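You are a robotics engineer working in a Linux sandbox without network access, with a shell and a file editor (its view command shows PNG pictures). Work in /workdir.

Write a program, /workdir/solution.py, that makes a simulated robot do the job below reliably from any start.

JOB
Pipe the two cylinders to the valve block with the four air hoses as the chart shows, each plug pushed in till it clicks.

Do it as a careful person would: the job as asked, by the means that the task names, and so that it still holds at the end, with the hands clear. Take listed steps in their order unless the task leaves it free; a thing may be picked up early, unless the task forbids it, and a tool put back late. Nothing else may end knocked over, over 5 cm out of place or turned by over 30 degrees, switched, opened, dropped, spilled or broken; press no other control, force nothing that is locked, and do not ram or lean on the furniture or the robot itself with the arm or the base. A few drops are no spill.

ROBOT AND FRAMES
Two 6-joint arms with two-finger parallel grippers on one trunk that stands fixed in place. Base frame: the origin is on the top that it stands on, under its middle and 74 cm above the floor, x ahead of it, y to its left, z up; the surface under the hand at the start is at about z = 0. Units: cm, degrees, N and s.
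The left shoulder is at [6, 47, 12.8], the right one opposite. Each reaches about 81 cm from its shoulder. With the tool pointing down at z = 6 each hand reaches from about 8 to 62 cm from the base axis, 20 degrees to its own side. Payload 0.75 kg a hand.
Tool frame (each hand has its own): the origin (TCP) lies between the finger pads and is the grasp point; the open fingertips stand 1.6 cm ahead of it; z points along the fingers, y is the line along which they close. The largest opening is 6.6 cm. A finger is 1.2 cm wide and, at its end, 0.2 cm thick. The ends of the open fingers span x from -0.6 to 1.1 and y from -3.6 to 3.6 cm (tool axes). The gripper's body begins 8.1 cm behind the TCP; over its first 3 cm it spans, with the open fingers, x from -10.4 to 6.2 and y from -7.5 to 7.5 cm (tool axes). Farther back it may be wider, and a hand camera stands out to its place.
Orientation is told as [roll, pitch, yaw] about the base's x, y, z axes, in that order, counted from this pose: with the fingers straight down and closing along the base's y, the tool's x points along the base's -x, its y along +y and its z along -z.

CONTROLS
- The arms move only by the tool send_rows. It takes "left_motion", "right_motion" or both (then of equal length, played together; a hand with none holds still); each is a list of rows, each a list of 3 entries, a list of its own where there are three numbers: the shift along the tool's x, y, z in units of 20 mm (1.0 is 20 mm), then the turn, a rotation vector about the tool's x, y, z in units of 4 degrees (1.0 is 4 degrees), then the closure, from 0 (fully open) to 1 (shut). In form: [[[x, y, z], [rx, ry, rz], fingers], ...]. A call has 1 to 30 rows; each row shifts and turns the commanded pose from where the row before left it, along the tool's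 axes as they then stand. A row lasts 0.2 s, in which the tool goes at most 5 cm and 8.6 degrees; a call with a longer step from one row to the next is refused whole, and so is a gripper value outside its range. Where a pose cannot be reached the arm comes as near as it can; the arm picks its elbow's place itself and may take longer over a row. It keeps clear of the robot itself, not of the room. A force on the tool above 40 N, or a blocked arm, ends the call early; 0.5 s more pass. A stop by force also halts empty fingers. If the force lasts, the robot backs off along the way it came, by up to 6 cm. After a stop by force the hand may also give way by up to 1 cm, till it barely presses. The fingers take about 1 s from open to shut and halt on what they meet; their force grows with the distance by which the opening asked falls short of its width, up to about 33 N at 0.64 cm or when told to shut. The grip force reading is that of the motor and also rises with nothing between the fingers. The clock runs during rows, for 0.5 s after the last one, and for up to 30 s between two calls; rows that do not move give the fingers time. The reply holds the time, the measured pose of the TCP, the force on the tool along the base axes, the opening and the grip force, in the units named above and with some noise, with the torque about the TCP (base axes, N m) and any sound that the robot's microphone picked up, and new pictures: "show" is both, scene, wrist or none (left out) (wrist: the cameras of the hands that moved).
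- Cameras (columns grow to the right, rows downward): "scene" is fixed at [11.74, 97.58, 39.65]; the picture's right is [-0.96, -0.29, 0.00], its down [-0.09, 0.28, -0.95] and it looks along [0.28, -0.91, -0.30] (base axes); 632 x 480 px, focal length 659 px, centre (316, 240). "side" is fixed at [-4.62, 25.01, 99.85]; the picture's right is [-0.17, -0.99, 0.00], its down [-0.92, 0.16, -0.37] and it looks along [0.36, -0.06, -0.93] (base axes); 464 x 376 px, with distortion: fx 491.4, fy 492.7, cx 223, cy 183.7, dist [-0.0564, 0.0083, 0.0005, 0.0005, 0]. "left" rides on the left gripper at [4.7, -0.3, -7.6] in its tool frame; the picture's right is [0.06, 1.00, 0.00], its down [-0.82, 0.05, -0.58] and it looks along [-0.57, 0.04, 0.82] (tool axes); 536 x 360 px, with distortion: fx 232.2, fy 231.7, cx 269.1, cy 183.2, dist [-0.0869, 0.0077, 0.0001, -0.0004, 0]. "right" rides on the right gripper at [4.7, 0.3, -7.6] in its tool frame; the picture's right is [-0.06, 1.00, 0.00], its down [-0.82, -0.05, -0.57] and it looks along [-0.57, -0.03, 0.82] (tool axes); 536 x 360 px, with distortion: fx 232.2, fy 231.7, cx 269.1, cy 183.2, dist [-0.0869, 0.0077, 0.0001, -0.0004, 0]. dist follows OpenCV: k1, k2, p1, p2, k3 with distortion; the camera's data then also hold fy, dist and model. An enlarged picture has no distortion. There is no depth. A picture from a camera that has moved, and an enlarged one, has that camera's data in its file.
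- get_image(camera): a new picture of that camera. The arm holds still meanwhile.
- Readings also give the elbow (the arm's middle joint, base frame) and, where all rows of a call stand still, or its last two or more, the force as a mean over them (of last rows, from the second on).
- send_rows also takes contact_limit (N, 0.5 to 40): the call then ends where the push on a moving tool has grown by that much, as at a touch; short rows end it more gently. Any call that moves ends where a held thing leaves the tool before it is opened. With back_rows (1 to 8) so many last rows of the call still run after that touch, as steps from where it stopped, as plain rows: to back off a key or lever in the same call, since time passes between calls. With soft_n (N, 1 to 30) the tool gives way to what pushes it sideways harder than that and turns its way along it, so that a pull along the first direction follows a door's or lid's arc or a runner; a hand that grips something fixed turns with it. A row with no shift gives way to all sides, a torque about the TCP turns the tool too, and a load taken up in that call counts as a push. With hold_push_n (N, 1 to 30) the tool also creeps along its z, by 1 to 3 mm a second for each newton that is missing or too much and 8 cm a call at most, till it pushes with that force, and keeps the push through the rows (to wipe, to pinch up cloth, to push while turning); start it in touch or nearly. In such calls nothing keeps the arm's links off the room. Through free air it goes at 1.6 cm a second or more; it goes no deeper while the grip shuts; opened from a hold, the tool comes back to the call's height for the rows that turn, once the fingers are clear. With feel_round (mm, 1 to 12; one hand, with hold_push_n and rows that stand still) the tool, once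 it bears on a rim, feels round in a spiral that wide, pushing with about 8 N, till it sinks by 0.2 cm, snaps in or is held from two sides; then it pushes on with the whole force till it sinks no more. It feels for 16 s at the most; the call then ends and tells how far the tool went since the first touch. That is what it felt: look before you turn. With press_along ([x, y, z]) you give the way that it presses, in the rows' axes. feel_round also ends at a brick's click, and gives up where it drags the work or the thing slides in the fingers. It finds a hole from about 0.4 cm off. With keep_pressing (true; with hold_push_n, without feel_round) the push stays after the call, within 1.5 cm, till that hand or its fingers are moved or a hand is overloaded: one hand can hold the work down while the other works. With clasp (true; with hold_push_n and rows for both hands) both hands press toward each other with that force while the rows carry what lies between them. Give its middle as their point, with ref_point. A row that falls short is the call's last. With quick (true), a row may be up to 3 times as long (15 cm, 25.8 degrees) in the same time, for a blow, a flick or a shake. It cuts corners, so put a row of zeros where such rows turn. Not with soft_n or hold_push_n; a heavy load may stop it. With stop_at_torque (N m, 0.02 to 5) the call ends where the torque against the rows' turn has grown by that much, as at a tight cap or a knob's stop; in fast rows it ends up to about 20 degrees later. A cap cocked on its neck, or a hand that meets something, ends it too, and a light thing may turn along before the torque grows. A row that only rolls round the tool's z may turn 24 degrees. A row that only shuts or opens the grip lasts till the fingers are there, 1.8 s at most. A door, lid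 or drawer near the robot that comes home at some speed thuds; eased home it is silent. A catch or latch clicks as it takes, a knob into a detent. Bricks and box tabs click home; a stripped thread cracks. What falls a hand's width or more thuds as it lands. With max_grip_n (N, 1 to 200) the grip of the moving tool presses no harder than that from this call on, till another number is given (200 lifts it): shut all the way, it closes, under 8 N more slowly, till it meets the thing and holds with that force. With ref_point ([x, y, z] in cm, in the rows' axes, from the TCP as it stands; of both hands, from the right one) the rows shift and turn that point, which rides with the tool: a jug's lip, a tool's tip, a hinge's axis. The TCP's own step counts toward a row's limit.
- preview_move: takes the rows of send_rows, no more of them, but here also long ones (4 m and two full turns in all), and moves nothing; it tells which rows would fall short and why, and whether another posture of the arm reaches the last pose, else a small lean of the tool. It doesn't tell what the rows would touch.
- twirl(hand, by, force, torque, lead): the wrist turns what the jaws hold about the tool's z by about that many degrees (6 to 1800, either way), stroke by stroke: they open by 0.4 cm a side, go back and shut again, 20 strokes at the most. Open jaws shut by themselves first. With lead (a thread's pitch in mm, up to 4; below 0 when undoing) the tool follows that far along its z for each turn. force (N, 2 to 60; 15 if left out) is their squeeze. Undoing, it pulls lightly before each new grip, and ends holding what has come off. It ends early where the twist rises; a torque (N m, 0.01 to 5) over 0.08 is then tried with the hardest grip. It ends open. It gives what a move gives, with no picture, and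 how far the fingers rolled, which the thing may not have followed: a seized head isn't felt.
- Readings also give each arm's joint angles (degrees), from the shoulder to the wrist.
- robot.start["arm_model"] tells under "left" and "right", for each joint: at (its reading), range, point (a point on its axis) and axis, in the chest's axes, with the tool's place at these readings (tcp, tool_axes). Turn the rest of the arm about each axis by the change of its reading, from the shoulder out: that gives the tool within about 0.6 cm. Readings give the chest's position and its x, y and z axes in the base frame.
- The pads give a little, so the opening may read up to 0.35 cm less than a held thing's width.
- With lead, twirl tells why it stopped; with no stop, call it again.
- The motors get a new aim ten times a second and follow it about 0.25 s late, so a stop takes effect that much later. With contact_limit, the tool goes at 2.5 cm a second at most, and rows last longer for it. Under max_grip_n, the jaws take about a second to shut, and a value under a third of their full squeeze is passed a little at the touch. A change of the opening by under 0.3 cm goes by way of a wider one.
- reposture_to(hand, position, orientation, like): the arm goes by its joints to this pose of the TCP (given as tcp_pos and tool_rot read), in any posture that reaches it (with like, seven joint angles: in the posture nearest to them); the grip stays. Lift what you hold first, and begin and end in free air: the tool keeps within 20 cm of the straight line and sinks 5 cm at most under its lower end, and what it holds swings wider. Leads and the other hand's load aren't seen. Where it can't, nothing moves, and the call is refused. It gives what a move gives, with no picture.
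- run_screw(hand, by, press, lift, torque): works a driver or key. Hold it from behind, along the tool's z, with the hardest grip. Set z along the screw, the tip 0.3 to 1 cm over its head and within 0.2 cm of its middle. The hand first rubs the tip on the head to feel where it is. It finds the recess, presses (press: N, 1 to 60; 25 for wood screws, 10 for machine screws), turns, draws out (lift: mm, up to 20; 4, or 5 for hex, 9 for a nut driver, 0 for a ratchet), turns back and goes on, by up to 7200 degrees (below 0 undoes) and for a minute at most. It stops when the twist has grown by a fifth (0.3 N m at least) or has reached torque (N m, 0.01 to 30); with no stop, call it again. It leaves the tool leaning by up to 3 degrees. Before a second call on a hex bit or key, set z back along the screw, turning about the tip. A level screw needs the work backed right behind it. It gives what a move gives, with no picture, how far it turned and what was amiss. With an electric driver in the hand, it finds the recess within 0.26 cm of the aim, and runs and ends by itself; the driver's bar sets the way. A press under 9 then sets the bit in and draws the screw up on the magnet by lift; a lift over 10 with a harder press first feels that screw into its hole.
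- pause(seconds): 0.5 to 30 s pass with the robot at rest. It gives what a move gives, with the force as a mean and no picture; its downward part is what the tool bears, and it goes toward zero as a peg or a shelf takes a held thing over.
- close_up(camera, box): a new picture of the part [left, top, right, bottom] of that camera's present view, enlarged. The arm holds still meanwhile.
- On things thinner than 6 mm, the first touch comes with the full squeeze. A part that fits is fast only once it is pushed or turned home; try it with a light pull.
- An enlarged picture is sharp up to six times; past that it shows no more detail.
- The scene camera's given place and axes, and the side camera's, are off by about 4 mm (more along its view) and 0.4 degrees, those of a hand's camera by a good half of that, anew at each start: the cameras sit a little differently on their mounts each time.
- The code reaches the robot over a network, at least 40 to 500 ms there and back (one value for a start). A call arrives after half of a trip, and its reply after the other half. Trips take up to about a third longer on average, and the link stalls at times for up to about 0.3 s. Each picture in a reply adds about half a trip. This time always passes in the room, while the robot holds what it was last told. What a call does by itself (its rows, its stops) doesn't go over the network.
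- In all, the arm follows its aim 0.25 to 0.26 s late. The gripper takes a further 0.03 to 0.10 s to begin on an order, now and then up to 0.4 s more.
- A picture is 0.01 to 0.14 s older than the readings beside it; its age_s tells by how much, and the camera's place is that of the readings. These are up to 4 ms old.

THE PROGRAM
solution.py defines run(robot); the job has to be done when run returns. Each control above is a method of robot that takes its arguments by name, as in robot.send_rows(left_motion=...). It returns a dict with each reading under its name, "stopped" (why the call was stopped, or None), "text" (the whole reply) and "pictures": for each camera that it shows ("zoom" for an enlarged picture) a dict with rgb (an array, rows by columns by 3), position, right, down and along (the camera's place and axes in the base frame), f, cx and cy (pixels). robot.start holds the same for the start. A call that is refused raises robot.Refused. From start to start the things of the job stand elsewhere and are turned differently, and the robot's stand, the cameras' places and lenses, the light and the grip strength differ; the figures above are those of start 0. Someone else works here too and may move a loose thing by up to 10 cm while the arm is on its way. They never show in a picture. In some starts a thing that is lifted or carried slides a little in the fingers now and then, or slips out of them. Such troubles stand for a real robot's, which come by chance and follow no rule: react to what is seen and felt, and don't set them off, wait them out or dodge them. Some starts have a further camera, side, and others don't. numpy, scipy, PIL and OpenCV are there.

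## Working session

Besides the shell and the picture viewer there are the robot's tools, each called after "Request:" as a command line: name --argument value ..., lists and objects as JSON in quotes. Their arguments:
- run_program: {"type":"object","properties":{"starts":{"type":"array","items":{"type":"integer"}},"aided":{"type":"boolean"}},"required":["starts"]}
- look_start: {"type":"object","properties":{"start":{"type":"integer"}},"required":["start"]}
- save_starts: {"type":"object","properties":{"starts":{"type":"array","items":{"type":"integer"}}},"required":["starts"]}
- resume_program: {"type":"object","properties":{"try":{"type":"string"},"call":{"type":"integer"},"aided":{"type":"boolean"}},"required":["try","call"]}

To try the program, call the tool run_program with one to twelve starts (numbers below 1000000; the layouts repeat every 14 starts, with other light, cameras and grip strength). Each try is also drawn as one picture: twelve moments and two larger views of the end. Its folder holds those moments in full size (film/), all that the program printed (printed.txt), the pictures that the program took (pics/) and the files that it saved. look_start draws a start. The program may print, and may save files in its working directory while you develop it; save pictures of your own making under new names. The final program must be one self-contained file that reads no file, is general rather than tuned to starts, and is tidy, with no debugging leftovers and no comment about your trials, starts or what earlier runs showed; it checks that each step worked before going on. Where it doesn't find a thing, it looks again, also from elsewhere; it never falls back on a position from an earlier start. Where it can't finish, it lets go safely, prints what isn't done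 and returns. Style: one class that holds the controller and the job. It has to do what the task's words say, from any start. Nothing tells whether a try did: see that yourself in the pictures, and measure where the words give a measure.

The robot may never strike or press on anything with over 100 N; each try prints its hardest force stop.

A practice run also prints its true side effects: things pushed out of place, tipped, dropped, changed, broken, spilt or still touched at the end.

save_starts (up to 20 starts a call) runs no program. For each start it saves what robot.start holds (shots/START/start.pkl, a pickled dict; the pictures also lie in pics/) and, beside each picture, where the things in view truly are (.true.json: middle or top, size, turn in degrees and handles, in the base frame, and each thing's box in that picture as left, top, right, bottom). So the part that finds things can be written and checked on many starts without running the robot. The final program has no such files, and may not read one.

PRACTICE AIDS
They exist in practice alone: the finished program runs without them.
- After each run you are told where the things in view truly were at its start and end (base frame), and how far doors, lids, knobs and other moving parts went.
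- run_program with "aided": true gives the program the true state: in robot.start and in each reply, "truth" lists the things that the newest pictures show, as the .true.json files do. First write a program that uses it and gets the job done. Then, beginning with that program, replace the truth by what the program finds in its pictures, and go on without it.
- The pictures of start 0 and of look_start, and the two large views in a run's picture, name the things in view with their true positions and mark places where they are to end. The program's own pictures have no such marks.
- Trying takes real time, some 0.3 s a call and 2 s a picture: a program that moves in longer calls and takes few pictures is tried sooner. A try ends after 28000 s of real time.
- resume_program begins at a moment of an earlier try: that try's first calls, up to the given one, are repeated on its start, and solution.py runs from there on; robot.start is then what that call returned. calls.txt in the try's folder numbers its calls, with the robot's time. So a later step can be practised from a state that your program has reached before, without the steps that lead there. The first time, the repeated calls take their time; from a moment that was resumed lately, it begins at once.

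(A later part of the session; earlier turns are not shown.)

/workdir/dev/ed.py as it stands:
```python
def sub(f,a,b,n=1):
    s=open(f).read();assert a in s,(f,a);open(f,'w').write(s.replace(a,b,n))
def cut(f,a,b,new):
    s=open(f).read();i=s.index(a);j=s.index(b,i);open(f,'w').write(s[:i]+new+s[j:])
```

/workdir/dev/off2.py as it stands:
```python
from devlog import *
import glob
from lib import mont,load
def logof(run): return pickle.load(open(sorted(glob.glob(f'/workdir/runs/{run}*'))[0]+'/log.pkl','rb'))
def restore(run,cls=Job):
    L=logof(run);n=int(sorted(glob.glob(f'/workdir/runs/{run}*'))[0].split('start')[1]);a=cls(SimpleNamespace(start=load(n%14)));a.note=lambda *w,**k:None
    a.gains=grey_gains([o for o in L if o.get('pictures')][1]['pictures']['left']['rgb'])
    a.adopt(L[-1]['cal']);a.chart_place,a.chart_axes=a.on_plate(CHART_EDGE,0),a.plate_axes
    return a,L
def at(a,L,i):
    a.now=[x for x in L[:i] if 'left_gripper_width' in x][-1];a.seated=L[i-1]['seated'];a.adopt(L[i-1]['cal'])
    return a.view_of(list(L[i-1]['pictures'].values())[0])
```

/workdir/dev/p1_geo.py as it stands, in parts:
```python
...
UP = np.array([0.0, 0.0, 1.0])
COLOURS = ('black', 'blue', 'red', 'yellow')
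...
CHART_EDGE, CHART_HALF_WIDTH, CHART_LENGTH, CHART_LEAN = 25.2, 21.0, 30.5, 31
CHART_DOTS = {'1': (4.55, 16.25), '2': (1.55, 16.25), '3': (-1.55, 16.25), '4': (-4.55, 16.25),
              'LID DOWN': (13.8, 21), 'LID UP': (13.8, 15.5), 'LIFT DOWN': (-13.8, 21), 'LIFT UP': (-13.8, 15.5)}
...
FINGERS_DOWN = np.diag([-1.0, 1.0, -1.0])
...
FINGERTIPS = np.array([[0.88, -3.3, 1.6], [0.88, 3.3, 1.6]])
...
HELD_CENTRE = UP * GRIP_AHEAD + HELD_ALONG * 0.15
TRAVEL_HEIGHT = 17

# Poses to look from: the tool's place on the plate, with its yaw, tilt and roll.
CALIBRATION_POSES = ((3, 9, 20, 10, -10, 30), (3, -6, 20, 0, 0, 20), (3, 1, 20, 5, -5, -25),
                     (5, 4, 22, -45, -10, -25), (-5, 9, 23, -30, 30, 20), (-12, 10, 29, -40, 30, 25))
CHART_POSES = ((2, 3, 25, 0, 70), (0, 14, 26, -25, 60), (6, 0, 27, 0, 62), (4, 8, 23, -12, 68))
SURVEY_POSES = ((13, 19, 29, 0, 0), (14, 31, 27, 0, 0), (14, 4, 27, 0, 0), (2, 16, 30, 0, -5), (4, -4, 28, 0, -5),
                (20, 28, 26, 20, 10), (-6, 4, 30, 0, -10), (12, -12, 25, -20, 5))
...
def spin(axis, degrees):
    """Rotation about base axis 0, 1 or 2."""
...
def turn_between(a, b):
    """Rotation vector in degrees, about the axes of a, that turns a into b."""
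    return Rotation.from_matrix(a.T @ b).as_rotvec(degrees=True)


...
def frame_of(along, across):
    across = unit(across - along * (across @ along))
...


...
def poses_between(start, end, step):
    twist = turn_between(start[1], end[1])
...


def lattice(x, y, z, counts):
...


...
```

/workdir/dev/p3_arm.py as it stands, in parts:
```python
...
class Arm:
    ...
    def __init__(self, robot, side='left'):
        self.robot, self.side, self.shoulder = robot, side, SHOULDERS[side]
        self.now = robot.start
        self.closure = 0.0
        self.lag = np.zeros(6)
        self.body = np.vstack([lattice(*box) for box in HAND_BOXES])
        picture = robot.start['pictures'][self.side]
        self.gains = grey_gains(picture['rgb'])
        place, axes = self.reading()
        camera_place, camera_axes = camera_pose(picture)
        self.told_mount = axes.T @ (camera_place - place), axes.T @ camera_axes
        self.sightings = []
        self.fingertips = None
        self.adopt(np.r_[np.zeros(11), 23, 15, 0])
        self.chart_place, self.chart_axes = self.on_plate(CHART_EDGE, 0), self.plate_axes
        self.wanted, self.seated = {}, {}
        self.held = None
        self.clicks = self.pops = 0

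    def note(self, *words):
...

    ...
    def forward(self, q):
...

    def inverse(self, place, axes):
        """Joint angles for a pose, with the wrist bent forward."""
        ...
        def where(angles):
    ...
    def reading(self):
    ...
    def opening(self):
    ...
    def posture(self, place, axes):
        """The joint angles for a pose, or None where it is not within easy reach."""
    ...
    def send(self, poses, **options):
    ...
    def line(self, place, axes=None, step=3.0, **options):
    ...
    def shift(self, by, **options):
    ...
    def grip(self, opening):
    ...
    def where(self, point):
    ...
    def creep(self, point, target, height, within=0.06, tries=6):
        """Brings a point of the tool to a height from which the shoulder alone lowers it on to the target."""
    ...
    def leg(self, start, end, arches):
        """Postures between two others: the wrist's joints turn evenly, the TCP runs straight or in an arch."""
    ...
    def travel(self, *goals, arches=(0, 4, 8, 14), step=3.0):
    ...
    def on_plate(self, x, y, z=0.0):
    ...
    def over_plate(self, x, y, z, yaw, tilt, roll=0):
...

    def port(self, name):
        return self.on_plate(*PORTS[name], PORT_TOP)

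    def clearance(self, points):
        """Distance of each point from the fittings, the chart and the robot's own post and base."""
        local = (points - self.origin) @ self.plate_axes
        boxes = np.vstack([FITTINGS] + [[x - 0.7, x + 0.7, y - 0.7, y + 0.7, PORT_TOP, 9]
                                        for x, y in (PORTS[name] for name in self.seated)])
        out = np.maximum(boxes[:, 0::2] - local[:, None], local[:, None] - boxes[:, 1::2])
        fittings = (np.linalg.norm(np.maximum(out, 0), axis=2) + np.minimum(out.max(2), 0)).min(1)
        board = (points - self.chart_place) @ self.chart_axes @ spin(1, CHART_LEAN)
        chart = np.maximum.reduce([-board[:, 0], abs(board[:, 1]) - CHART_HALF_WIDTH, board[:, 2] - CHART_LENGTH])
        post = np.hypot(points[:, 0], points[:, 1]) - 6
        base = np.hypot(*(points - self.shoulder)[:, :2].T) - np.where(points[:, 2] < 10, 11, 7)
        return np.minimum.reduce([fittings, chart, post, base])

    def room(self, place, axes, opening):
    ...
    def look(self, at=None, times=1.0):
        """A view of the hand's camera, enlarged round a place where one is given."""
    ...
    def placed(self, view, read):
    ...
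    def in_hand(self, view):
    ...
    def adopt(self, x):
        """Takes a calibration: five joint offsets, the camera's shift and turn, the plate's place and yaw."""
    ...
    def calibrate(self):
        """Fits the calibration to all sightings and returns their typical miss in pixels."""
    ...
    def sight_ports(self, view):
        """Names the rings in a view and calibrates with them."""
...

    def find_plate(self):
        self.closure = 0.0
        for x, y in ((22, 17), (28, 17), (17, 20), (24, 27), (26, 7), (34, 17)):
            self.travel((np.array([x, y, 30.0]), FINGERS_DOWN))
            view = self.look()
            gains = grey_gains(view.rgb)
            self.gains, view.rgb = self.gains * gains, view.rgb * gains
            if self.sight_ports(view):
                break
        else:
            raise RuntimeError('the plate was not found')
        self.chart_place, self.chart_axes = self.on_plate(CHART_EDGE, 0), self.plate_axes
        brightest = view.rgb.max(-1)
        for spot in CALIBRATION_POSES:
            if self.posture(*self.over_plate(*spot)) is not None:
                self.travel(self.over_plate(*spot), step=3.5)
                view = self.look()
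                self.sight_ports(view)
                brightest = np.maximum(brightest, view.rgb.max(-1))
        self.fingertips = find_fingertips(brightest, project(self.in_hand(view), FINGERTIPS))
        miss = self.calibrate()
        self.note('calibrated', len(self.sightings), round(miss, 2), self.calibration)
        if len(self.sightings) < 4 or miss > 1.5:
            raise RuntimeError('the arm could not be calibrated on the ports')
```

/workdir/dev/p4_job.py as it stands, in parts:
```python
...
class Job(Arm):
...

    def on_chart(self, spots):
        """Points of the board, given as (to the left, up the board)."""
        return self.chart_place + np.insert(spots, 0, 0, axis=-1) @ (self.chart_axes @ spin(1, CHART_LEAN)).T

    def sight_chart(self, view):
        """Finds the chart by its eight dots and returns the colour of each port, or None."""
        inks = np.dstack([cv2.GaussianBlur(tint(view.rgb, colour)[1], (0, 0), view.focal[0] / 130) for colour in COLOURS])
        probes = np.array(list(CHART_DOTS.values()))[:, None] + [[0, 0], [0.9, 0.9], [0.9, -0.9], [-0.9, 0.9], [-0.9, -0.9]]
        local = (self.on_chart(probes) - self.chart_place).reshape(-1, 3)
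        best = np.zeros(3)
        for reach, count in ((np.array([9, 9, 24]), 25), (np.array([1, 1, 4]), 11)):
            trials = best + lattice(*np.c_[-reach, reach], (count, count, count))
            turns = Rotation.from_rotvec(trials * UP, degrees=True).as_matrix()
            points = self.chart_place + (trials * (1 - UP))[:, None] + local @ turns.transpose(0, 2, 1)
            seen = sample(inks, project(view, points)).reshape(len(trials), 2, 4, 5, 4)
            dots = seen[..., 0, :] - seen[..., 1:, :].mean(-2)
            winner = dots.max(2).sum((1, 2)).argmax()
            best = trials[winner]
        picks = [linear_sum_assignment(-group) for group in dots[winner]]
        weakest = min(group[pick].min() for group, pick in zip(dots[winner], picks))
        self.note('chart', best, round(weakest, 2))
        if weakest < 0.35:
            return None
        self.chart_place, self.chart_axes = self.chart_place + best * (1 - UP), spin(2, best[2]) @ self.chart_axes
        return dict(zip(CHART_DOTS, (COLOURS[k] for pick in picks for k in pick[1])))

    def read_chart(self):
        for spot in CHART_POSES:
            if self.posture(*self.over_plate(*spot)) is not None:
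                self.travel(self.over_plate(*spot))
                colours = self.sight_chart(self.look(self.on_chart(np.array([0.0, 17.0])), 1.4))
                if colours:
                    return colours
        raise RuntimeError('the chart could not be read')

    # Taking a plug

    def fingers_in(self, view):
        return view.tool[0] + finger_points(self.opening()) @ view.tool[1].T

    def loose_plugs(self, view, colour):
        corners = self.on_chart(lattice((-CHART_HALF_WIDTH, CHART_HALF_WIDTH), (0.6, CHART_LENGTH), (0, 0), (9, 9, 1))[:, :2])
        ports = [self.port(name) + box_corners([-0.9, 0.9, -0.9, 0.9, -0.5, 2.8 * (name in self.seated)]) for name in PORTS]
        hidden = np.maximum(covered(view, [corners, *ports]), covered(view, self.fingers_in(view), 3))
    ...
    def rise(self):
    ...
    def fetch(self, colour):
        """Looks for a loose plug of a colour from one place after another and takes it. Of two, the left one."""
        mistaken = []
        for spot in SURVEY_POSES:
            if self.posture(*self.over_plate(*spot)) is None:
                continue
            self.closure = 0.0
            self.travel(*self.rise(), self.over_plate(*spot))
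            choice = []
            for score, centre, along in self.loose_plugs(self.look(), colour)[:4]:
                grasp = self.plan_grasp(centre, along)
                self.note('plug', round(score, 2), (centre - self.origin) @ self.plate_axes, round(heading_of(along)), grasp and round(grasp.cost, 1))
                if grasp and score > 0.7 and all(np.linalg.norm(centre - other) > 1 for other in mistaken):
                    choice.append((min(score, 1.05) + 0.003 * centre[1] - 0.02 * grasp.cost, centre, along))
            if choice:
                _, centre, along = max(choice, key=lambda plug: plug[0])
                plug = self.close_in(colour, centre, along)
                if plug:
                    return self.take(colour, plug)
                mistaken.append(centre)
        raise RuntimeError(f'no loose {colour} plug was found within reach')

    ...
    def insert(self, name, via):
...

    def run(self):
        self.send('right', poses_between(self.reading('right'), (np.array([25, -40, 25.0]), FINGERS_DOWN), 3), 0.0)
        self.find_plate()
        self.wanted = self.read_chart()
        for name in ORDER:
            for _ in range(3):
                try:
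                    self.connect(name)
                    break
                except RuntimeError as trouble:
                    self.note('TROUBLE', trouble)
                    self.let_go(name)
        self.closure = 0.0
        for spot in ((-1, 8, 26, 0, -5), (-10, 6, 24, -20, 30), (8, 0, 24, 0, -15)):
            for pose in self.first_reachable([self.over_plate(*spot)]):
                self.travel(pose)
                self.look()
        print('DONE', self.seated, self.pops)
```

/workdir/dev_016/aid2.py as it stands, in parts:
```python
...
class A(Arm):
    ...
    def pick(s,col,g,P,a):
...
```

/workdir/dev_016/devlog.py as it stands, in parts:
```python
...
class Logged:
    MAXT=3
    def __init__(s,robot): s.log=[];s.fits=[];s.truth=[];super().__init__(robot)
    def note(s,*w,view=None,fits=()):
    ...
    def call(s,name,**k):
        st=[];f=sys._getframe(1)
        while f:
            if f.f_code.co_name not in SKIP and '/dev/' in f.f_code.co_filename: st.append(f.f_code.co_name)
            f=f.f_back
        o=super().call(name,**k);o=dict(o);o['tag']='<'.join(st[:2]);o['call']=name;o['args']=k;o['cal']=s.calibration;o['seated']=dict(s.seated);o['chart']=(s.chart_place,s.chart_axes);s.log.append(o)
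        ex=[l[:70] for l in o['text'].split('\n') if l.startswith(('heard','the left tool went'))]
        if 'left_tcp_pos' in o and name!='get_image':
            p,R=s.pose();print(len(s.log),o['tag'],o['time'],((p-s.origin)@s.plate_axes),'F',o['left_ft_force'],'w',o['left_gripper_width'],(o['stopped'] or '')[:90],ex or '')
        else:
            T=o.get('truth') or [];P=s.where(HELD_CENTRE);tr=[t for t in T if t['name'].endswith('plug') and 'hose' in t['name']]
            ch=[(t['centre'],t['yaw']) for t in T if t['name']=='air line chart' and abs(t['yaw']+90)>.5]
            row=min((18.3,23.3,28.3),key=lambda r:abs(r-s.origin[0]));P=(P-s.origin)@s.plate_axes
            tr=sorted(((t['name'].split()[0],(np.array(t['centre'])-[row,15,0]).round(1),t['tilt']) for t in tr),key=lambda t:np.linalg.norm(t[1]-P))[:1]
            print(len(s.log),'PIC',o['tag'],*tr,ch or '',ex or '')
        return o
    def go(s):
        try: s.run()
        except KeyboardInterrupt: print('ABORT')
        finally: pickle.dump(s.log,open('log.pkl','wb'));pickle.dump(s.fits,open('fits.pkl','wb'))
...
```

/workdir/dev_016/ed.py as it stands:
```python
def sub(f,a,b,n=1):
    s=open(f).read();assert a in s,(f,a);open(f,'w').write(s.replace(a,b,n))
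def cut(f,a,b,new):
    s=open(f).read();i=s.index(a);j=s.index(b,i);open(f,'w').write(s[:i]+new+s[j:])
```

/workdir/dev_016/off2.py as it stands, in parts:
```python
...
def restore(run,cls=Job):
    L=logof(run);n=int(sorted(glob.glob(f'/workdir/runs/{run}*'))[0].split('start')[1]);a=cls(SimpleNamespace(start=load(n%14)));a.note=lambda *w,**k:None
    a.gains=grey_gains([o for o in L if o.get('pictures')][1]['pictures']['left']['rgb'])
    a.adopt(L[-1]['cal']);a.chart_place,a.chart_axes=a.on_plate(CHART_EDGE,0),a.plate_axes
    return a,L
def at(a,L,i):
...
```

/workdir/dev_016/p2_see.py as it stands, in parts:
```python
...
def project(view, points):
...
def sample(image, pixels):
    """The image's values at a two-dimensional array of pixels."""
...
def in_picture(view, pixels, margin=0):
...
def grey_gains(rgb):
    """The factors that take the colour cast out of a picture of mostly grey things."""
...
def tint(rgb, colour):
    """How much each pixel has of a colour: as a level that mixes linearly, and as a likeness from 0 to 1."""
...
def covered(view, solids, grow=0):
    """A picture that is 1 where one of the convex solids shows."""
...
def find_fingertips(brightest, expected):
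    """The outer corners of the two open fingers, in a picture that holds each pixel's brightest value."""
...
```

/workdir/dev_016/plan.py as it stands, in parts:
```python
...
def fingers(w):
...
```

View /workdir/v/a.png

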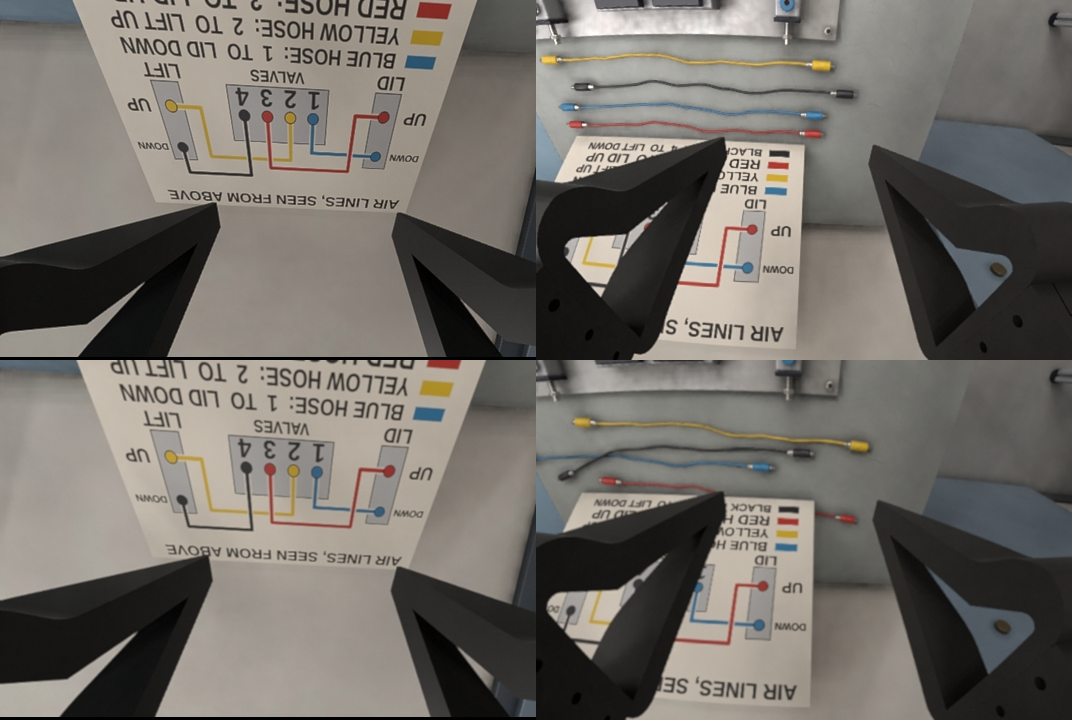

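```bash
cd /workdir/dev; python - <<'EOF'
from ed import *
cut('p1_geo.py',"CALIBRATION_POSES =","CHART_POSES",'''CALIBRATION_POSES = {'left': ((3, 9, 20, 10, -10, 30), (3, -6, 20, 0, 0, 20), (3, 1, 20, 5, -5, -25),
                              (5, 4, 22, -45, -10, -25), (-5, 9, 23, -30, 30, 20), (-12, 10, 29, -40, 30, 25)),
                     'right': ((1, -15, 27, 0, 5, 10), (9, -16, 27, 0, -10, 45), (1, -12, 25, 5, 10, 40),
                               (3, -11, 21, 15, 0, 45), (2, -14, 25, 50, 5, 30))}
''')
sub('p1_geo.py',"TRAVEL_HEIGHT = 17\n","TRAVEL_HEIGHT = 17\nRIGHT_REST = np.array([25, -40, 25.0]), FINGERS_DOWN\n")
sub('p3_arm.py',"        self.chart_place, self.chart_axes = self.on_plate(CHART_EDGE, 0), self.plate_axes\n        self.wanted","        self.chart = np.array([CHART_EDGE, 0, 0])\n        self.wanted")
sub('p3_arm.py',"        board = (points - self.chart_place) @ self.chart_axes @ spin(1, CHART_LEAN)\n","        place, axes = self.board()\n        board = (points - place) @ axes\n")
sub('p3_arm.py',"    def clearance(self","""    def board(self):
        \"\"\"The middle of the chart's lower edge, and its axes: backward, to the left and up the board.\"\"\"
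        return self.on_plate(*self.chart[:2]), self.plate_axes @ spin(2, self.chart[2]) @ spin(1, CHART_LEAN)

    def clearance(self""")
a=open('p3_arm.py').read();a=a[:a.index('    def find_plate(self)')]+'''    def find_plate(self, poses):
        """Looks for the ports from these poses, then calibrates the arm on them from further ones."""
        self.closure = 0.0
        for pose in poses:
            self.travel(pose)
            view = self.look()
            gains = grey_gains(view.rgb)
            self.gains, view.rgb = self.gains * gains, view.rgb * gains
            if self.sight_ports(view):
                break
        else:
            raise RuntimeError('the plate was not found')
        brightest = view.rgb.max(-1)
        for pose in self.reachable(CALIBRATION_POSES[self.side]):
            self.travel(pose, step=3.5)
            view = self.look()
            self.sight_ports(view)
            brightest = np.maximum(brightest, view.rgb.max(-1))
        self.fingertips = find_fingertips(brightest, project(self.in_hand(view), FINGERTIPS))
        miss = self.calibrate()
        self.note('calibrated', len(self.sightings), round(miss, 2), self.calibration)
        if len(self.sightings) < 4 or miss > 1.5:
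            raise RuntimeError(f'the {self.side} arm could not be calibrated on the ports')
'''
open('p3_arm.py','w').write(a)
sub('p3_arm.py',"    def port(self","""    def reachable(self, spots):
        return (self.over_plate(*spot) for spot in spots if self.posture(*self.over_plate(*spot)) is not None)

    def port(self""")
cut('p4_job.py',"    def on_chart(self","    # Taking a plug",'''    def on_chart(self, spots):
        """Points of the board, given as (to the left, up the board)."""
        place, axes = self.board()
        return place + np.insert(spots, 0, 0, axis=-1) @ axes.T

    def chart_trials(self, view, spots, around, reach, count):
        """Trial poses of the chart, and for each the pixels at which the spots of the board would show."""
        trials = around + lattice(*np.c_[np.negative(reach), reach], (count, count, count))
        local = np.insert(spots.reshape(-1, 2), 0, 0, axis=-1) @ spin(1, CHART_LEAN).T
        turns = Rotation.from_rotvec(trials * UP, degrees=True).as_matrix()
        points = (trials * (1 - UP))[:, None] + local @ turns.transpose(0, 2, 1)
        return trials, project(view, self.origin + points @ self.plate_axes.T)

    def sight_dots(self, view):
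        """Finds the chart by its eight dots and returns the colour of each port, or None."""
        inks = np.dstack([cv2.GaussianBlur(tint(view.rgb, colour)[1], (0, 0), view.focal[0] / 130) for colour in COLOURS])
        probes = np.array(list(CHART_DOTS.values()))[:, None] + [[0, 0], [0.9, 0.9], [0.9, -0.9], [-0.9, 0.9], [-0.9, -0.9]]
        best = self.chart
        for reach, count in (((9, 9, 24), 25), ((1, 1, 4), 11)):
            trials, pixels = self.chart_trials(view, probes, best, reach, count)
            seen = sample(inks, pixels).reshape(len(trials), 2, 4, 5, 4)
            dots = seen[..., 0, :] - seen[..., 1:, :].mean(-2)
            winner = dots.max(2).sum((1, 2)).argmax()
            best = trials[winner]
        picks = [linear_sum_assignment(-group) for group in dots[winner]]
        weakest = min(group[pick].min() for group, pick in zip(dots[winner], picks))
        self.note('chart', best, round(weakest, 2))
        if weakest < 0.35:
            return None
        self.chart = best
        return dict(zip(CHART_DOTS, (COLOURS[k] for pick in picks for k in pick[1])))

    def read_chart(self):
        for pose in self.reachable(CHART_POSES):
            self.travel(pose)
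            colours = self.sight_dots(self.look(self.on_chart(np.array([0.0, 17.0])), 1.4))
            if colours:
                return colours
        raise RuntimeError('the chart could not be read')

    def trace_chart(self, views):
        """Measures the chart's pose more closely, on the lower border of the bright board."""
        border = np.array([(y, 0.45, 0, 1) for y in range(-20, 21)]
                          + [(side * CHART_HALF_WIDTH, up, -side, 0) for side in (-1, 1) for up in range(1, 11)])
        for reach, gap in (((2, 2, 4), 0.4), ((0.4, 0.4, 0.8), 0.15)):
            probes = np.array([border[:, :2] + border[:, 2:] * gap, border[:, :2] - border[:, 2:] * gap])
            scores = 0
            for view in views:
                trials, pixels = self.chart_trials(view, probes, self.chart, reach, 17)
                light = np.log(cv2.GaussianBlur(view.rgb.mean(-1), (0, 0), 0.8) + 10)
                shown = in_picture(view, pixels) & (sample(covered(view, self.fingers_in(view), 6), pixels) < 0.5)
                inner, outer = np.split(np.where(shown, sample(light, pixels), np.nan), 2, axis=1)
                scores = scores + np.nansum(np.clip(inner - outer, -0.4, 0.4), axis=1)
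            self.chart = trials[scores.argmax()]
        self.note('traced', self.chart, round(scores.max(), 1))

    def caught_hoses(self):
        """The colours of which a plug lies behind the line of the chart's lower edge: such a hose runs under it."""
        views = []
        for pose in self.reachable(EDGE_POSES):
            self.travel(pose)
            views.append(self.look())
        self.trace_chart(views)
        place, axes = self.board()
        caught = set()
        for view in views:
            for colour in COLOURS:
                for score, centre, _ in self.loose_plugs(view, colour):
                    self.note('edge', colour, round(score, 2), (centre - place) @ axes @ spin(1, -CHART_LEAN))
                    behind, aside, _ = (centre - place) @ axes @ spin(1, -CHART_LEAN)
                    if score > 0.75 and -0.5 < behind < 12 and abs(aside) < CHART_HALF_WIDTH + 12:
                        caught.add(colour)
        return caught

    def pinch_poses(self):
        """The hand beside the board's right edge, and with that edge between its fingers."""
        backward, _, upward = self.board()[1].T
        axes = frame_of(-upward, -backward)
        return [(self.on_chart(np.array([inset - CHART_HALF_WIDTH, 10.5])) + backward * 0.15, axes) for inset in (-7, 1)]

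    def steady_chart(self):
        """Takes hold of the chart, which is light and would follow a hose that is drawn from under it."""
        beside, around = self.pinch_poses()
        self.closure = 0.3
        self.travel((beside[0] + [-4, 0, 9], beside[1]))
        self.line(*beside, step=1.5)
        self.line(*around, step=1.0)
        self.creep(np.zeros(3), around[0], 0, within=0.2, tries=2)
        self.grip(0)
        self.note('pinched', self.opening(), self.pose()[0] - around[0], turn_between(around[1], self.pose()[1]))

    def leave_chart(self):
        beside = self.pinch_poses()[0]
        self.grip(4.6)
        self.line(*beside, step=1.5)
        self.travel((beside[0] + [-4, 0, 9], beside[1]), RIGHT_REST)

''')
sub('p1_geo.py',"SURVEY_POSES =","EDGE_POSES = ((17, -9, 25, -5, 0), (17, 23, 25, 0, 0))\nSURVEY_POSES =")
sub('p4_job.py',"""        for spot in SURVEY_POSES:
            if self.posture(*self.over_plate(*spot)) is None:
                continue
            self.closure = 0.0
            self.travel(*self.rise(), self.over_plate(*spot))""","""        for pose in self.reachable(SURVEY_POSES):
            self.closure = 0.0
            self.travel(*self.rise(), pose)""")
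sub('p4_job.py',"""        self.send('right', poses_between(self.reading('right'), (np.array([25, -40, 25.0]), FINGERS_DOWN), 3), 0.0)
        self.find_plate()
        self.wanted = self.read_chart()
""","""        self.prepare()
""")
sub('p4_job.py',"    def run(self):",'''    def prepare(self):
        self.helper = type(self)(self.robot, 'right')
        self.helper.line(*RIGHT_REST)
        self.find_plate((np.array([x, y, 30.0]), FINGERS_DOWN)
                        for x, y in ((22, 17), (28, 17), (17, 20), (24, 27), (26, 7), (34, 17)))
        self.wanted = self.read_chart()
        self.caught = self.caught_hoses()
        if self.caught:
            self.helper.adopt(np.r_[np.zeros(11), self.calibration[11:]])
            self.helper.chart = self.chart
            self.helper.find_plate(self.helper.reachable(((0, -13, 27, 10, 5, 15), (3, -10, 24, 10, 0, 35), (-2, -10, 28, 20, 0, 25))))
            self.helper.travel(RIGHT_REST)

    def run(self):''')
# devlog
d=open('devlog.py').read()
d=d.replace("def __init__(s,robot): s.log=[];s.fits=[];s.truth=[];super().__init__(robot)","log=[];fits=[]")
d=d.replace("o['chart']=(s.chart_place,s.chart_axes)","o['chart']=s.chart;o['side']=s.side")
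d=d.replace("'F',o['left_ft_force'],'w',o['left_gripper_width']","'F',o[s.side+'_ft_force'],'w',o[s.side+'_gripper_width'],'R'*(s.side=='right')")
d=d.replace("if t['name']=='air line chart' and abs(t['yaw']+90)>.5]","if t['name']=='air line chart' and (abs(t['yaw']+90)>.5 or abs(t['centre'][1]-15)>.3)]")
d=d.replace("        try: s.run()","        s.log.clear();s.fits.clear()\n        try: s.run()")
open('devlog.py','w').write(d)
o=open('off2.py').read().replace("a.adopt(L[-1]['cal']);a.chart_place,a.chart_axes=a.on_plate(CHART_EDGE,0),a.plate_axes","a.adopt([x for x in L if x.get('side','left')=='left'][-1]['cal'])")
open('off2.py','w').write(o)
EOF
cat > t_trace.py <<'EOF'
from off2 import *
for run in ('015','016','017'):
    a,L=restore(run);a.note=lambda *w,**k:print(*w)
    i=[i for i,o in enumerate(L,1) if o['tag'].startswith('fetch') and o.get('pictures')][0]
    v=at(a,L,i);a.chart=np.array([26,-.4,1.6]);a.trace_chart([v]);print(a.calibration[11:])
for r in (18.3,23.3,28.3):
    a.adopt(np.r_[np.zeros(11),r,15,0]);print([a.posture(*a.over_plate(*s)) for s in EDGE_POSES],[a.room(*a.over_plate(*s),6.6) for s in EDGE_POSES])
    h=Job(a.robot,'right');h.adopt(a.calibration)
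    print([h.posture(*p) for p in h.pinch_poses()],h.posture(h.pinch_poses()[0][0]+[-4,0,9],h.pinch_poses()[0][1]),[h.room(*p,4.6) for p in h.pinch_poses()])
    print(len(list(h.reachable(CALIBRATION_POSES['right']))),len(list(h.reachable(((0, -13, 27, 10, 5, 15), (3, -10, 24, 10, 0, 35), (-2, -10, 28, 20, 0, 25))))))
    b=h.pinch_poses()[0];P=h.leg(h.inverse(*RIGHT_REST),h.inverse(b[0]+[-4,0,9],b[1]),(0,))
    pts=np.vstack([h.forward(q)[0]+h.body@h.forward(q)[1].T for q in P]);print('path',pts.min(0),pts.max(0),'max x at y<-36',pts[pts[:,1]<-36][:,0].max())
EOF
python t_trace.py
```

```text
traced [25.25 -1.25  0.2 ] 12.9
[28.19 15.07  0.21]
traced [25.2 -1.3  0.2] 12.5
[28.2  15.09  0.23]
traced [24.95  0.05  0.  ] 12.2
[23.96 15.46  0.85]
[array([ 54.45,  37.  ,  29.86,  -0.  , 113.15,  49.45]), array([17.08, -9.93, 96.88, -0.  , 93.04, 17.08])] [(15.067315724725312, 18.09255299664388), (15.20521943025765, 18.352070613055794)]
[array([ -18.06,   42.73,   94.07, -103.37,   77.75,  107.25]), array([ -27.11,   46.95,   84.86, -108.84,   70.15,  104.14])] [ -19.77   25.93  103.99 -102.99   74.97  100.64] [(2.99051799189051, 5.399999999999999), (2.99051799189051, -2.6000000000000014)]
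5 3
path [ 20.03 -47.16  11.99] [ 52.6 -20.5  45.9] max x at y<-36 48.72270628676206
[None, array([14.7 , -0.8 , 86.81, -0.  , 93.99, 14.7 ])] [(15.067315724725312, 18.09255299664388), (15.20521943025765, 18.352070613055794)]
[array([ -16.28,   49.52,   79.35, -100.38,   77.39,   99.01]), array([ -24.64,   54.27,   69.23, -104.21,   69.66,   95.06])] [ -17.67   33.04   90.97 -100.1    75.43   94.3 ] [(2.99051799189051, 5.399999999999999), (2.99051799189051, -2.6000000000000014)]
5 3
path [ 20.3  -47.12  11.99] [ 57.6 -20.5  45.9] max x at y<-36 53.09792863063217
[None, array([12.9 ,  8.88, 74.51, -0.  , 96.6 , 12.9 ])] [(15.067315724725312, 18.09255299664388), (15.20521943025765, 18.352070613055794)]
[array([-14.82,  58.27,  60.83, -97.33,  77.09,  88.93]), array([-22.56,  64.64,  47.59, -98.93,  69.2 ,  82.87])] [-15.97  41.17  75.65 -97.36  75.79  86.74] [(2.99051799189051, 5.399999999999999), (2.99051799189051, -2.6000000000000014)]
5 3
path [ 20.57 -47.07  11.99] [ 62.6 -20.5  45.9] max x at y<-36 57.40006040316001
```

```bash
cd /workdir/dev; cat > t_trace2.py <<'EOF'
from off2 import *
a,L=restore('016');i=[i for i,o in enumerate(L,1) if o['tag'].startswith('fetch') and o.get('pictures')][0]
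v=at(a,L,i);a.trace_chart([v]);print(a.chart)
im=cv2.resize(np.clip(v.rgb,0,255).astype(np.uint8),None,fx=3,fy=3)
for ch,col in ((a.chart,(0,255,0)),(np.array([25.2,0,0]),(255,0,255))):
    a.chart=ch
    for p in project(v,a.on_chart(np.array([(y,.45) for y in range(-21,22,3)]+[(s*21,u) for s in(-1,1) for u in range(2,31,2)]))): cv2.circle(im,tuple(((p+.5)*3).astype(int)),2,col,-1)
cv2.imwrite('/workdir/v/a.png',im[...,::-1])
for r in (18.3,28.3):
    a.adopt(np.r_[np.zeros(11),r,15,0])
    for s in ((10,-4,25,-25,8),(10,-5,24,-35,12),(12,-4,23,-30,15),(9,-7,23,-25,12)):
        q=a.posture(*a.over_plate(*s))
        if q is None: print(r,s,None);continue
        w=a.placed(v,q);P=np.array([a.on_plate(25.2,-21),a.on_plate(29,-26),a.on_plate(33,-30),a.on_plate(25.2,0)]);uv=project(w,P)
        print(r,s,q.round(),uv.round().tolist(),sample(covered(w,a.fingers_in(w),3),uv[None])[0])
    h=Job(a.robot,'right');h.adopt(a.calibration);b=h.pinch_poses()[0];P=h.leg(h.inverse(*RIGHT_REST),h.inverse(b[0]+[-4,0,9],b[1]),(0,))
    pts=np.vstack([h.forward(q)[0]+h.body@h.forward(q)[1].T for q in P]);d=np.maximum(-((pts-[r+24,0,0])@spin(1,31))[:,0],pts[:,1]+39);print('relay chart clearance',d.min())
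EOF
python t_trace2.py
```

```text
[25.2 -1.3  0.2]
18.3 (10, -4, 25, -25, 8) [60.  8. 76. -5. 89. 35.] [[213.0, 168.0], [201.0, 190.0], [196.0, 207.0], [331.0, 131.0]] [0. 0. 0. 0.]
18.3 (10, -5, 24, -35, 12) [61.  7. 80. -5. 82. 27.] [[239.0, 164.0], [230.0, 186.0], [227.0, 203.0], [356.0, 108.0]] [0. 0. 0. 0.]
18.3 (12, -4, 23, -30, 15) [59.  6. 84. -7. 77. 30.] [[216.0, 149.0], [207.0, 172.0], [204.0, 190.0], [341.0, 100.0]] [0. 0. 0. 0.]
18.3 (9, -7, 23, -25, 12) [65. 10. 77. -8. 83. 40.] [[230.0, 163.0], [216.0, 184.0], [209.0, 201.0], [356.0, 125.0]] [0. 0. 0. 0.]
relay chart clearance 4.538553547564582
28.3 (10, -4, 25, -25, 8) [49. 21. 57. -3. 95. 24.] [[213.0, 168.0], [201.0, 190.0], [196.0, 207.0], [331.0, 131.0]] [0. 0. 0. 0.]
28.3 (10, -5, 24, -35, 12) [50. 19. 63. -3. 87. 15.] [[239.0, 164.0], [230.0, 186.0], [227.0, 203.0], [356.0, 108.0]] [0. 0. 0. 0.]
28.3 (12, -4, 23, -30, 15) [48. 18. 67. -5. 81. 18.] [[216.0, 149.0], [207.0, 172.0], [204.0, 190.0], [341.0, 100.0]] [0. 0. 0. 0.]
28.3 (9, -7, 23, -25, 12) [54. 22. 61. -6. 87. 28.] [[230.0, 163.0], [216.0, 184.0], [209.0, 201.0], [356.0, 125.0]] [0. 0. 0. 0.]
relay chart clearance 5.0
```

View /workdir/v/a.png

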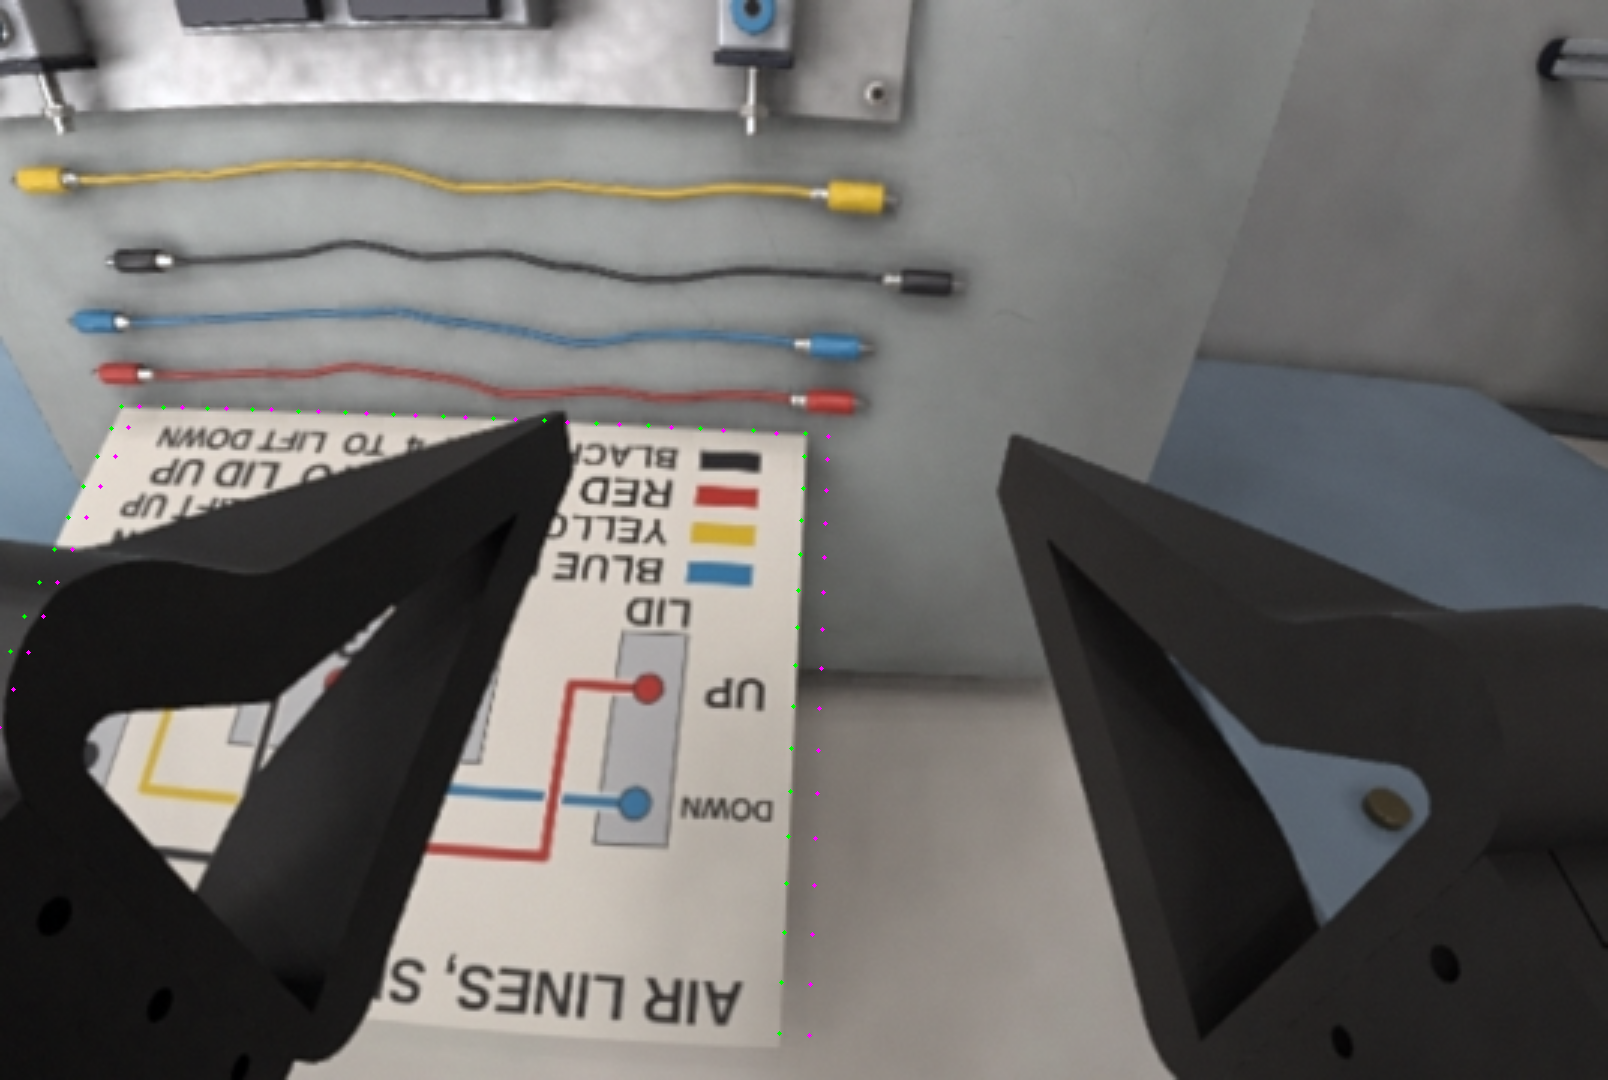

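```bash
cd /workdir/dev; python - <<'EOF'
from ed import *
sub('p1_geo.py',"EDGE_POSES = ((17, -9, 25, -5, 0), (17, 23, 25, 0, 0))","EDGE_POSES = ((10, -5, 24, -35, 12), (15, 24, 27, 0, 0))")
EOF
cat > exp1.py <<'EOF'
from devlog import *
class E(X):
    def shot(s):
        s.call('get_image',camera='scene')
        if 'side' in s.robot.start['pictures']: s.call('get_image',camera='side')
    def draw_clear(s):
        p,R=s.pose()
        s.shot()
        s.line(p+UP*.6)
        for d in ((-1,4),(-1.5,8),(-2,14),(-2,20),(-2,28),(-2,38)):
            s.line(p+[*d,.6],step=.8);s.shot();print(s.helper.call('pause',seconds=.5)['right_ft_force'])
        s.shift(UP*12);s.shot()
        s.helper.leave_chart();s.shot()
        raise KeyboardInterrupt
    def run(s):
        s.prepare()
        print(s.caught)
        s.helper.steady_chart();s.shot()
        s.fetch('red')
EOF
python -c "import exp1"
```

```text
(no output)
```

Request:
run_program --starts '[0]' --aided true

```text
start 0: the program crashed; ended at 104 s after 64 calls; force stops 0; side effects: al red hose a is still touched; al chart is still touched; picture: runs/018_start0/film.png
truly, at the start (base frame, cm): blue air hose middle [42.6, 6.4, 0.3]; blue hose plug middle [43.2, 27.4, 0.6], turned 179.0 degrees; blue hose plug middle [42.2, -14.5, 0.6], turned 0.0 degrees; yellow air hose middle [38.0, 21.1, 0.3]; yellow hose plug middle [39.2, 42.0, 0.6], turned -4.0 degrees; yellow hose plug middle [36.8, 0.2, 0.6], turned 177.0 degrees; red air hose middle [48.9, 21.5, 0.4]; red hose plug middle [51.7, 42.2, 0.7], turned -12.0 degrees; red hose plug middle [46.3, 0.8, 0.6], turned 175.0 degrees; black air hose middle [41.3, 12.7, 0.5]; black hose plug middle [40.7, 33.6, 0.6], turned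 -180.0 degrees; black hose plug middle [45.4, -7.7, 0.6], turned 19.0 degrees; air line chart middle [58.2, 15.1, 13.3], turned -90.0 degrees; plug-in relay middle [31.8, -22.8, 2.0], turned -90.0 degrees; red fuse middle [25.8, -22.8, 1.9], turned -90.0 degrees; terminal plug middle [19.8, -26.0, 1.7], turned -90.0 degrees
truly, at the end (base frame, cm): blue air hose middle [42.5, 6.5, 0.3]; blue hose plug middle [43.1, 27.4, 0.7], turned -5.0 degrees; blue hose plug middle [42.2, -14.5, 0.7], turned 2.0 degrees; yellow air hose middle [38.0, 21.1, 0.3]; yellow hose plug middle [39.2, 42.0, 0.6], turned -4.0 degrees; yellow hose plug middle [36.8, 0.2, 0.6], turned 177.0 degrees; red air hose middle [46.1, 26.6, 0.8]; red hose plug middle [50.4, 46.3, 1.2], turned -47.0 degrees; red hose plug middle [44.0, 6.6, 0.7], turned -176.0 degrees; black air hose middle [41.2, 12.7, 0.4]; black hose plug middle [40.1, 33.6, 0.7], turned 0.0 degrees; black hose plug middle [44.9, -7.8, 0.7], turned -162.0 degrees; air line chart middle [54.8, 19.1, 13.6], turned -91.0 degrees; plug-in relay middle [31.8, -22.8, 2.0], turned -90.0 degrees; main board middle [43.8, -30.0, 2.5], turned -90.0 degrees; plug-in relay middle [31.8, -27.6, 2.0], turned -90.0 degrees
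5   
53 PIC shot<draw_clear ('red', array([28.5, 26.9,  0.7]), 91)  
54 PIC shot<draw_clear ('red', array([28.5, 26.8,  0.7]), 91)  
55 draw_clear<take 93.1 [27.89 26.46  1.73] F [0.3, 0.0, -2.5] w 1.15   
56 draw_clear<take 95.2 [26.79 28.36  2.24] F [3.4, -7.9, -3.4] w 1.15   
57 PIC shot<draw_clear ('red', array([27.3, 28.7,  1.2]), 90) [([56.8, 16.4, 13.3], -89.0)] 
58 PIC shot<draw_clear ('red', array([27.3, 28.7,  1.2]), 90) [([56.8, 16.5, 13.3], -89.0)] 
59 draw_clear<take 97.5 [ 29.52 -18.64   8.96] F [-1.8, 5.2, 1.4] w 0.28 R  
[-1.8, 5.2, 1.4]
60 draw_clear<take 99.9 [26.83 31.26  2.29] F [0.5, -19.3, -2.1] w 1.15   
61 PIC shot<draw_clear ('red', array([27.3, 31.7,  1.3]), 90) [([55.7, 18.1, 13.9], -91.0)] 
62 PIC shot<draw_clear ('red', array([27.4, 31.6,  1.3]), 90) [([55.7, 18.1, 13.9], -91.0)] 
63 draw_clear<take 102.3 [ 27.83 -16.72   9.  ] F [-0.8, 11.6, 2.2] w 0.31 R  
[-0.8, 11.6, 2.2]
64 draw_clear<take 103.8 [26.59 31.08  2.22] F [-3.3, -2.4, -0.4] w 1.15  stopped in row 4 (left hand): the arm was blocked; the commanded pose is now the measured  
Traceback (most recent call last):
  File "solution.py", line 3, in run
    def run(robot): E(robot).go()
                    ~~~~~~~~~~~^^
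  File "/workdir/dev/devlog.py", line 37, in go
    try: s.run()
         ~~~~~^^
  File "/workdir/dev/exp1.py", line 19, in run
    s.fetch('red')
    ~~~~~~~^^^^^^^
  File "/workdir/dev/p4_job.py", line 259, in fetch
    return self.take(colour, plug)
           ~~~~~~~~~^^^^^^^^^^^^^^
  File "/workdir/dev/p4_job.py", line 236, in take
    self.draw_clear()
    ~~~~~~~~~~~~~~~^^
  File "/workdir/dev/exp1.py", line 11, in draw_clear
    s.line(p+[*d,.6],step=.8);s.shot();print(s.helper.call('pause',seconds=.5)['right_ft_force'])
    ~~~~~~^^^^^^^^^^^^^^^^^^^
  File "/workdir/dev/p3_arm.py", line 144, in line
    return self.follow([self.inverse(*pose) for pose in poses], **options)
           ~~~~~~~~~~~^^^^^^^^^^^^^^^^^^^^^^^^^^^^^^^^^^^^^^^^^^^^^^^^^^^^
  File "/workdir/dev/p3_arm.py", line 128, in follow
    reply = self.send(aims, **options)
  File "/workdir/dev/p3_arm.py", line 115, in send
    raise RuntimeError(reply['stopped'])
RuntimeError: stopped in row 4 (left hand): the arm was blocked; the commanded pose is now the measured one
```

```bash
cd /workdir/dev; grep -vE "^\s+> (ports|near)" ../runs/018_start0/printed.txt | cut -c1-170 | sed -n '15,75p'; python tag.py 018 'shot' scene,side 4
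```

```text
15 PIC find_plate<prepare ('black', array([17.4, 18.6,  0.6]), 90)  
    > calibrated 6 0.15 [ 0.    0.28 -2.81 -1.1  -0.43  0.13  0.2  -0.04 -0.18 -0.05 -0.1  23.95 15.46  0.96]
16 read_chart<prepare 28.3 [ 2.01  3.06 25.19] F [0.0, 0.4, 1.4] w 6.62   
17 PIC read_chart<prepare ('blue', array([19.9, 12.4,  0.6]), 90)  
    > chart [25.2  0.   0. ] 0.8
18 caught_hoses<prepare 32.6 [10.12 -5.02 24.05] F [-2.9, 4.6, -2.4] w 6.62   
19 PIC caught_hoses<prepare ('yellow', array([ 13.5, -14.8,   0.6]), 90)  
20 caught_hoses<prepare 36.1 [15.06 23.97 26.73] F [2.0, -1.1, -1.9] w 6.62   
21 PIC caught_hoses<prepare ('yellow', array([15.9, 27. ,  0.6]), 90)  
    > traced [25.05 -0.05  0.1 ] 31.2
    > edge black 1.08 [ -2.85 -22.89   0.65]
    > edge black 0.69 [-22.81 -37.57   0.65]
    > edge black 0.67 [-16.7  -36.24   0.65]
    > edge black 0.61 [-29.81 -35.52   0.65]
    > edge black 0.52 [ -7.42 -10.49   0.65]
    > edge blue 1.21 [-5.24 12.36  0.65]
    > edge blue 0.54 [-5.79  8.69  0.65]
    > edge red 1.2 [ -2.21 -14.26   0.65]
    > edge red 0.65 [-0.27  4.26  0.65]
    > edge red 0.52 [-1.61  0.93  0.65]
    > edge red 0.51 [ -1.67 -10.75   0.65]
    > edge yellow 1.16 [-11.67 -14.89   0.65]
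    > edge yellow 0.67 [-10.3    7.33   0.65]
    > edge yellow 0.52 [-11.34   2.87   0.65]
    > edge black 1.06 [-7.57 18.62  0.65]
    > edge black 0.81 [19.84 20.84  0.65]
    > edge blue 1.15 [-5.12 12.34  0.65]
    > edge blue 0.53 [-5.67  8.83  0.65]
    > edge red 1.2 [ 3.31 27.22  0.65]
    > edge red 0.69 [ 3.08 23.39  0.65]
    > edge red 0.58 [-0.48  3.77  0.65]
    > edge red 0.52 [-1.51  0.11  0.65]
    > edge red 0.51 [ -1.55 -10.61   0.65]
    > edge yellow 1.17 [-9.17 26.97  0.65]
22 find_plate<prepare 43.0 [ -0.35 -12.8   26.11] F [-3.8, -7.6, -4.9] w 6.6 R  
23 PIC find_plate<prepare ('yellow', array([ 13.5, -14.8,   0.6]), 90)  
24 find_plate<prepare 45.2 [  1.09 -14.78  26.61] F [4.0, 9.1, 4.2] w 6.6 R  
25 PIC find_plate<prepare ('yellow', array([ 13.5, -14.8,   0.6]), 90)  
26 find_plate<prepare 48.1 [  9.18 -16.42  27.07] F [5.2, 5.5, 1.4] w 6.6 R  
27 PIC find_plate<prepare ('yellow', array([ 13.5, -14.8,   0.6]), 90)  
28 find_plate<prepare 50.3 [  0.63 -11.72  25.03] F [2.9, 6.3, 1.2] w 6.6 R  
29 PIC find_plate<prepare ('yellow', array([ 13.5, -14.8,   0.6]), 90)  
30 find_plate<prepare 52.6 [  3.32 -11.4   21.17] F [-3.9, -4.1, -1.4] w 6.6 R  
31 PIC find_plate<prepare ('yellow', array([ 13.5, -14.8,   0.6]), 90)  
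32 find_plate<prepare 55.5 [  1.95 -13.81  25.1 ] F [-4.6, -6.4, -2.6] w 6.6 R  
33 PIC find_plate<prepare ('yellow', array([ 13.5, -14.8,   0.6]), 90)  
    > calibrated 4 0.17 [ 0.15  0.27  3.24 -1.48  0.41 -0.37 -0.21  0.34  0.11 -0.01  0.17 24.67 14.25 -0.96]
34 prepare<run 60.1 [  1.18 -54.16  24.91] F [3.1, 0.3, 1.8] w 6.6 R  
{'red'}
35 steady_chart<run 64.9 [ 26.42 -28.28  16.93] F [-4.5, -1.5, 0.8] w 4.62 R  
36 steady_chart<run 67.2 [ 30.88 -28.     8.9 ] F [-6.7, -1.3, 2.4] w 4.62 R  
37 steady_chart<run 69.7 [ 30.56 -20.     9.03] F [-6.9, -2.5, 2.5] w 4.62 R  
38 steady_chart<run 71.4 [ 30.58 -19.99   8.97] F [-4.2, -3.0, 2.0] w 0.28 R  
    > pinched 0.28 [-0.04  0.05  0.05] [-0.27 -0.36 -0.32]
39 PIC shot<run ('yellow', array([15.9, 27. ,  0.6]), 90)  
40 PIC shot<run ('yellow', array([15.9, 27. ,  0.6]), 90)  
41 fetch<run 73.9 [12.86 18.85 28.9 ] F [-4.0, 1.5, -4.2] w 6.62   
42 PIC fetch<run ('black', array([17.4, 18.6,  0.6]), 90)  
    > plug 1.19 [28.4  27.23  0.65] 88 6.7
    > plug 1.15 [ 22.9  -14.44   0.65] -96 2.5
    > plug 0.71 [28.17 23.56  0.65] -104 0.0
8
```

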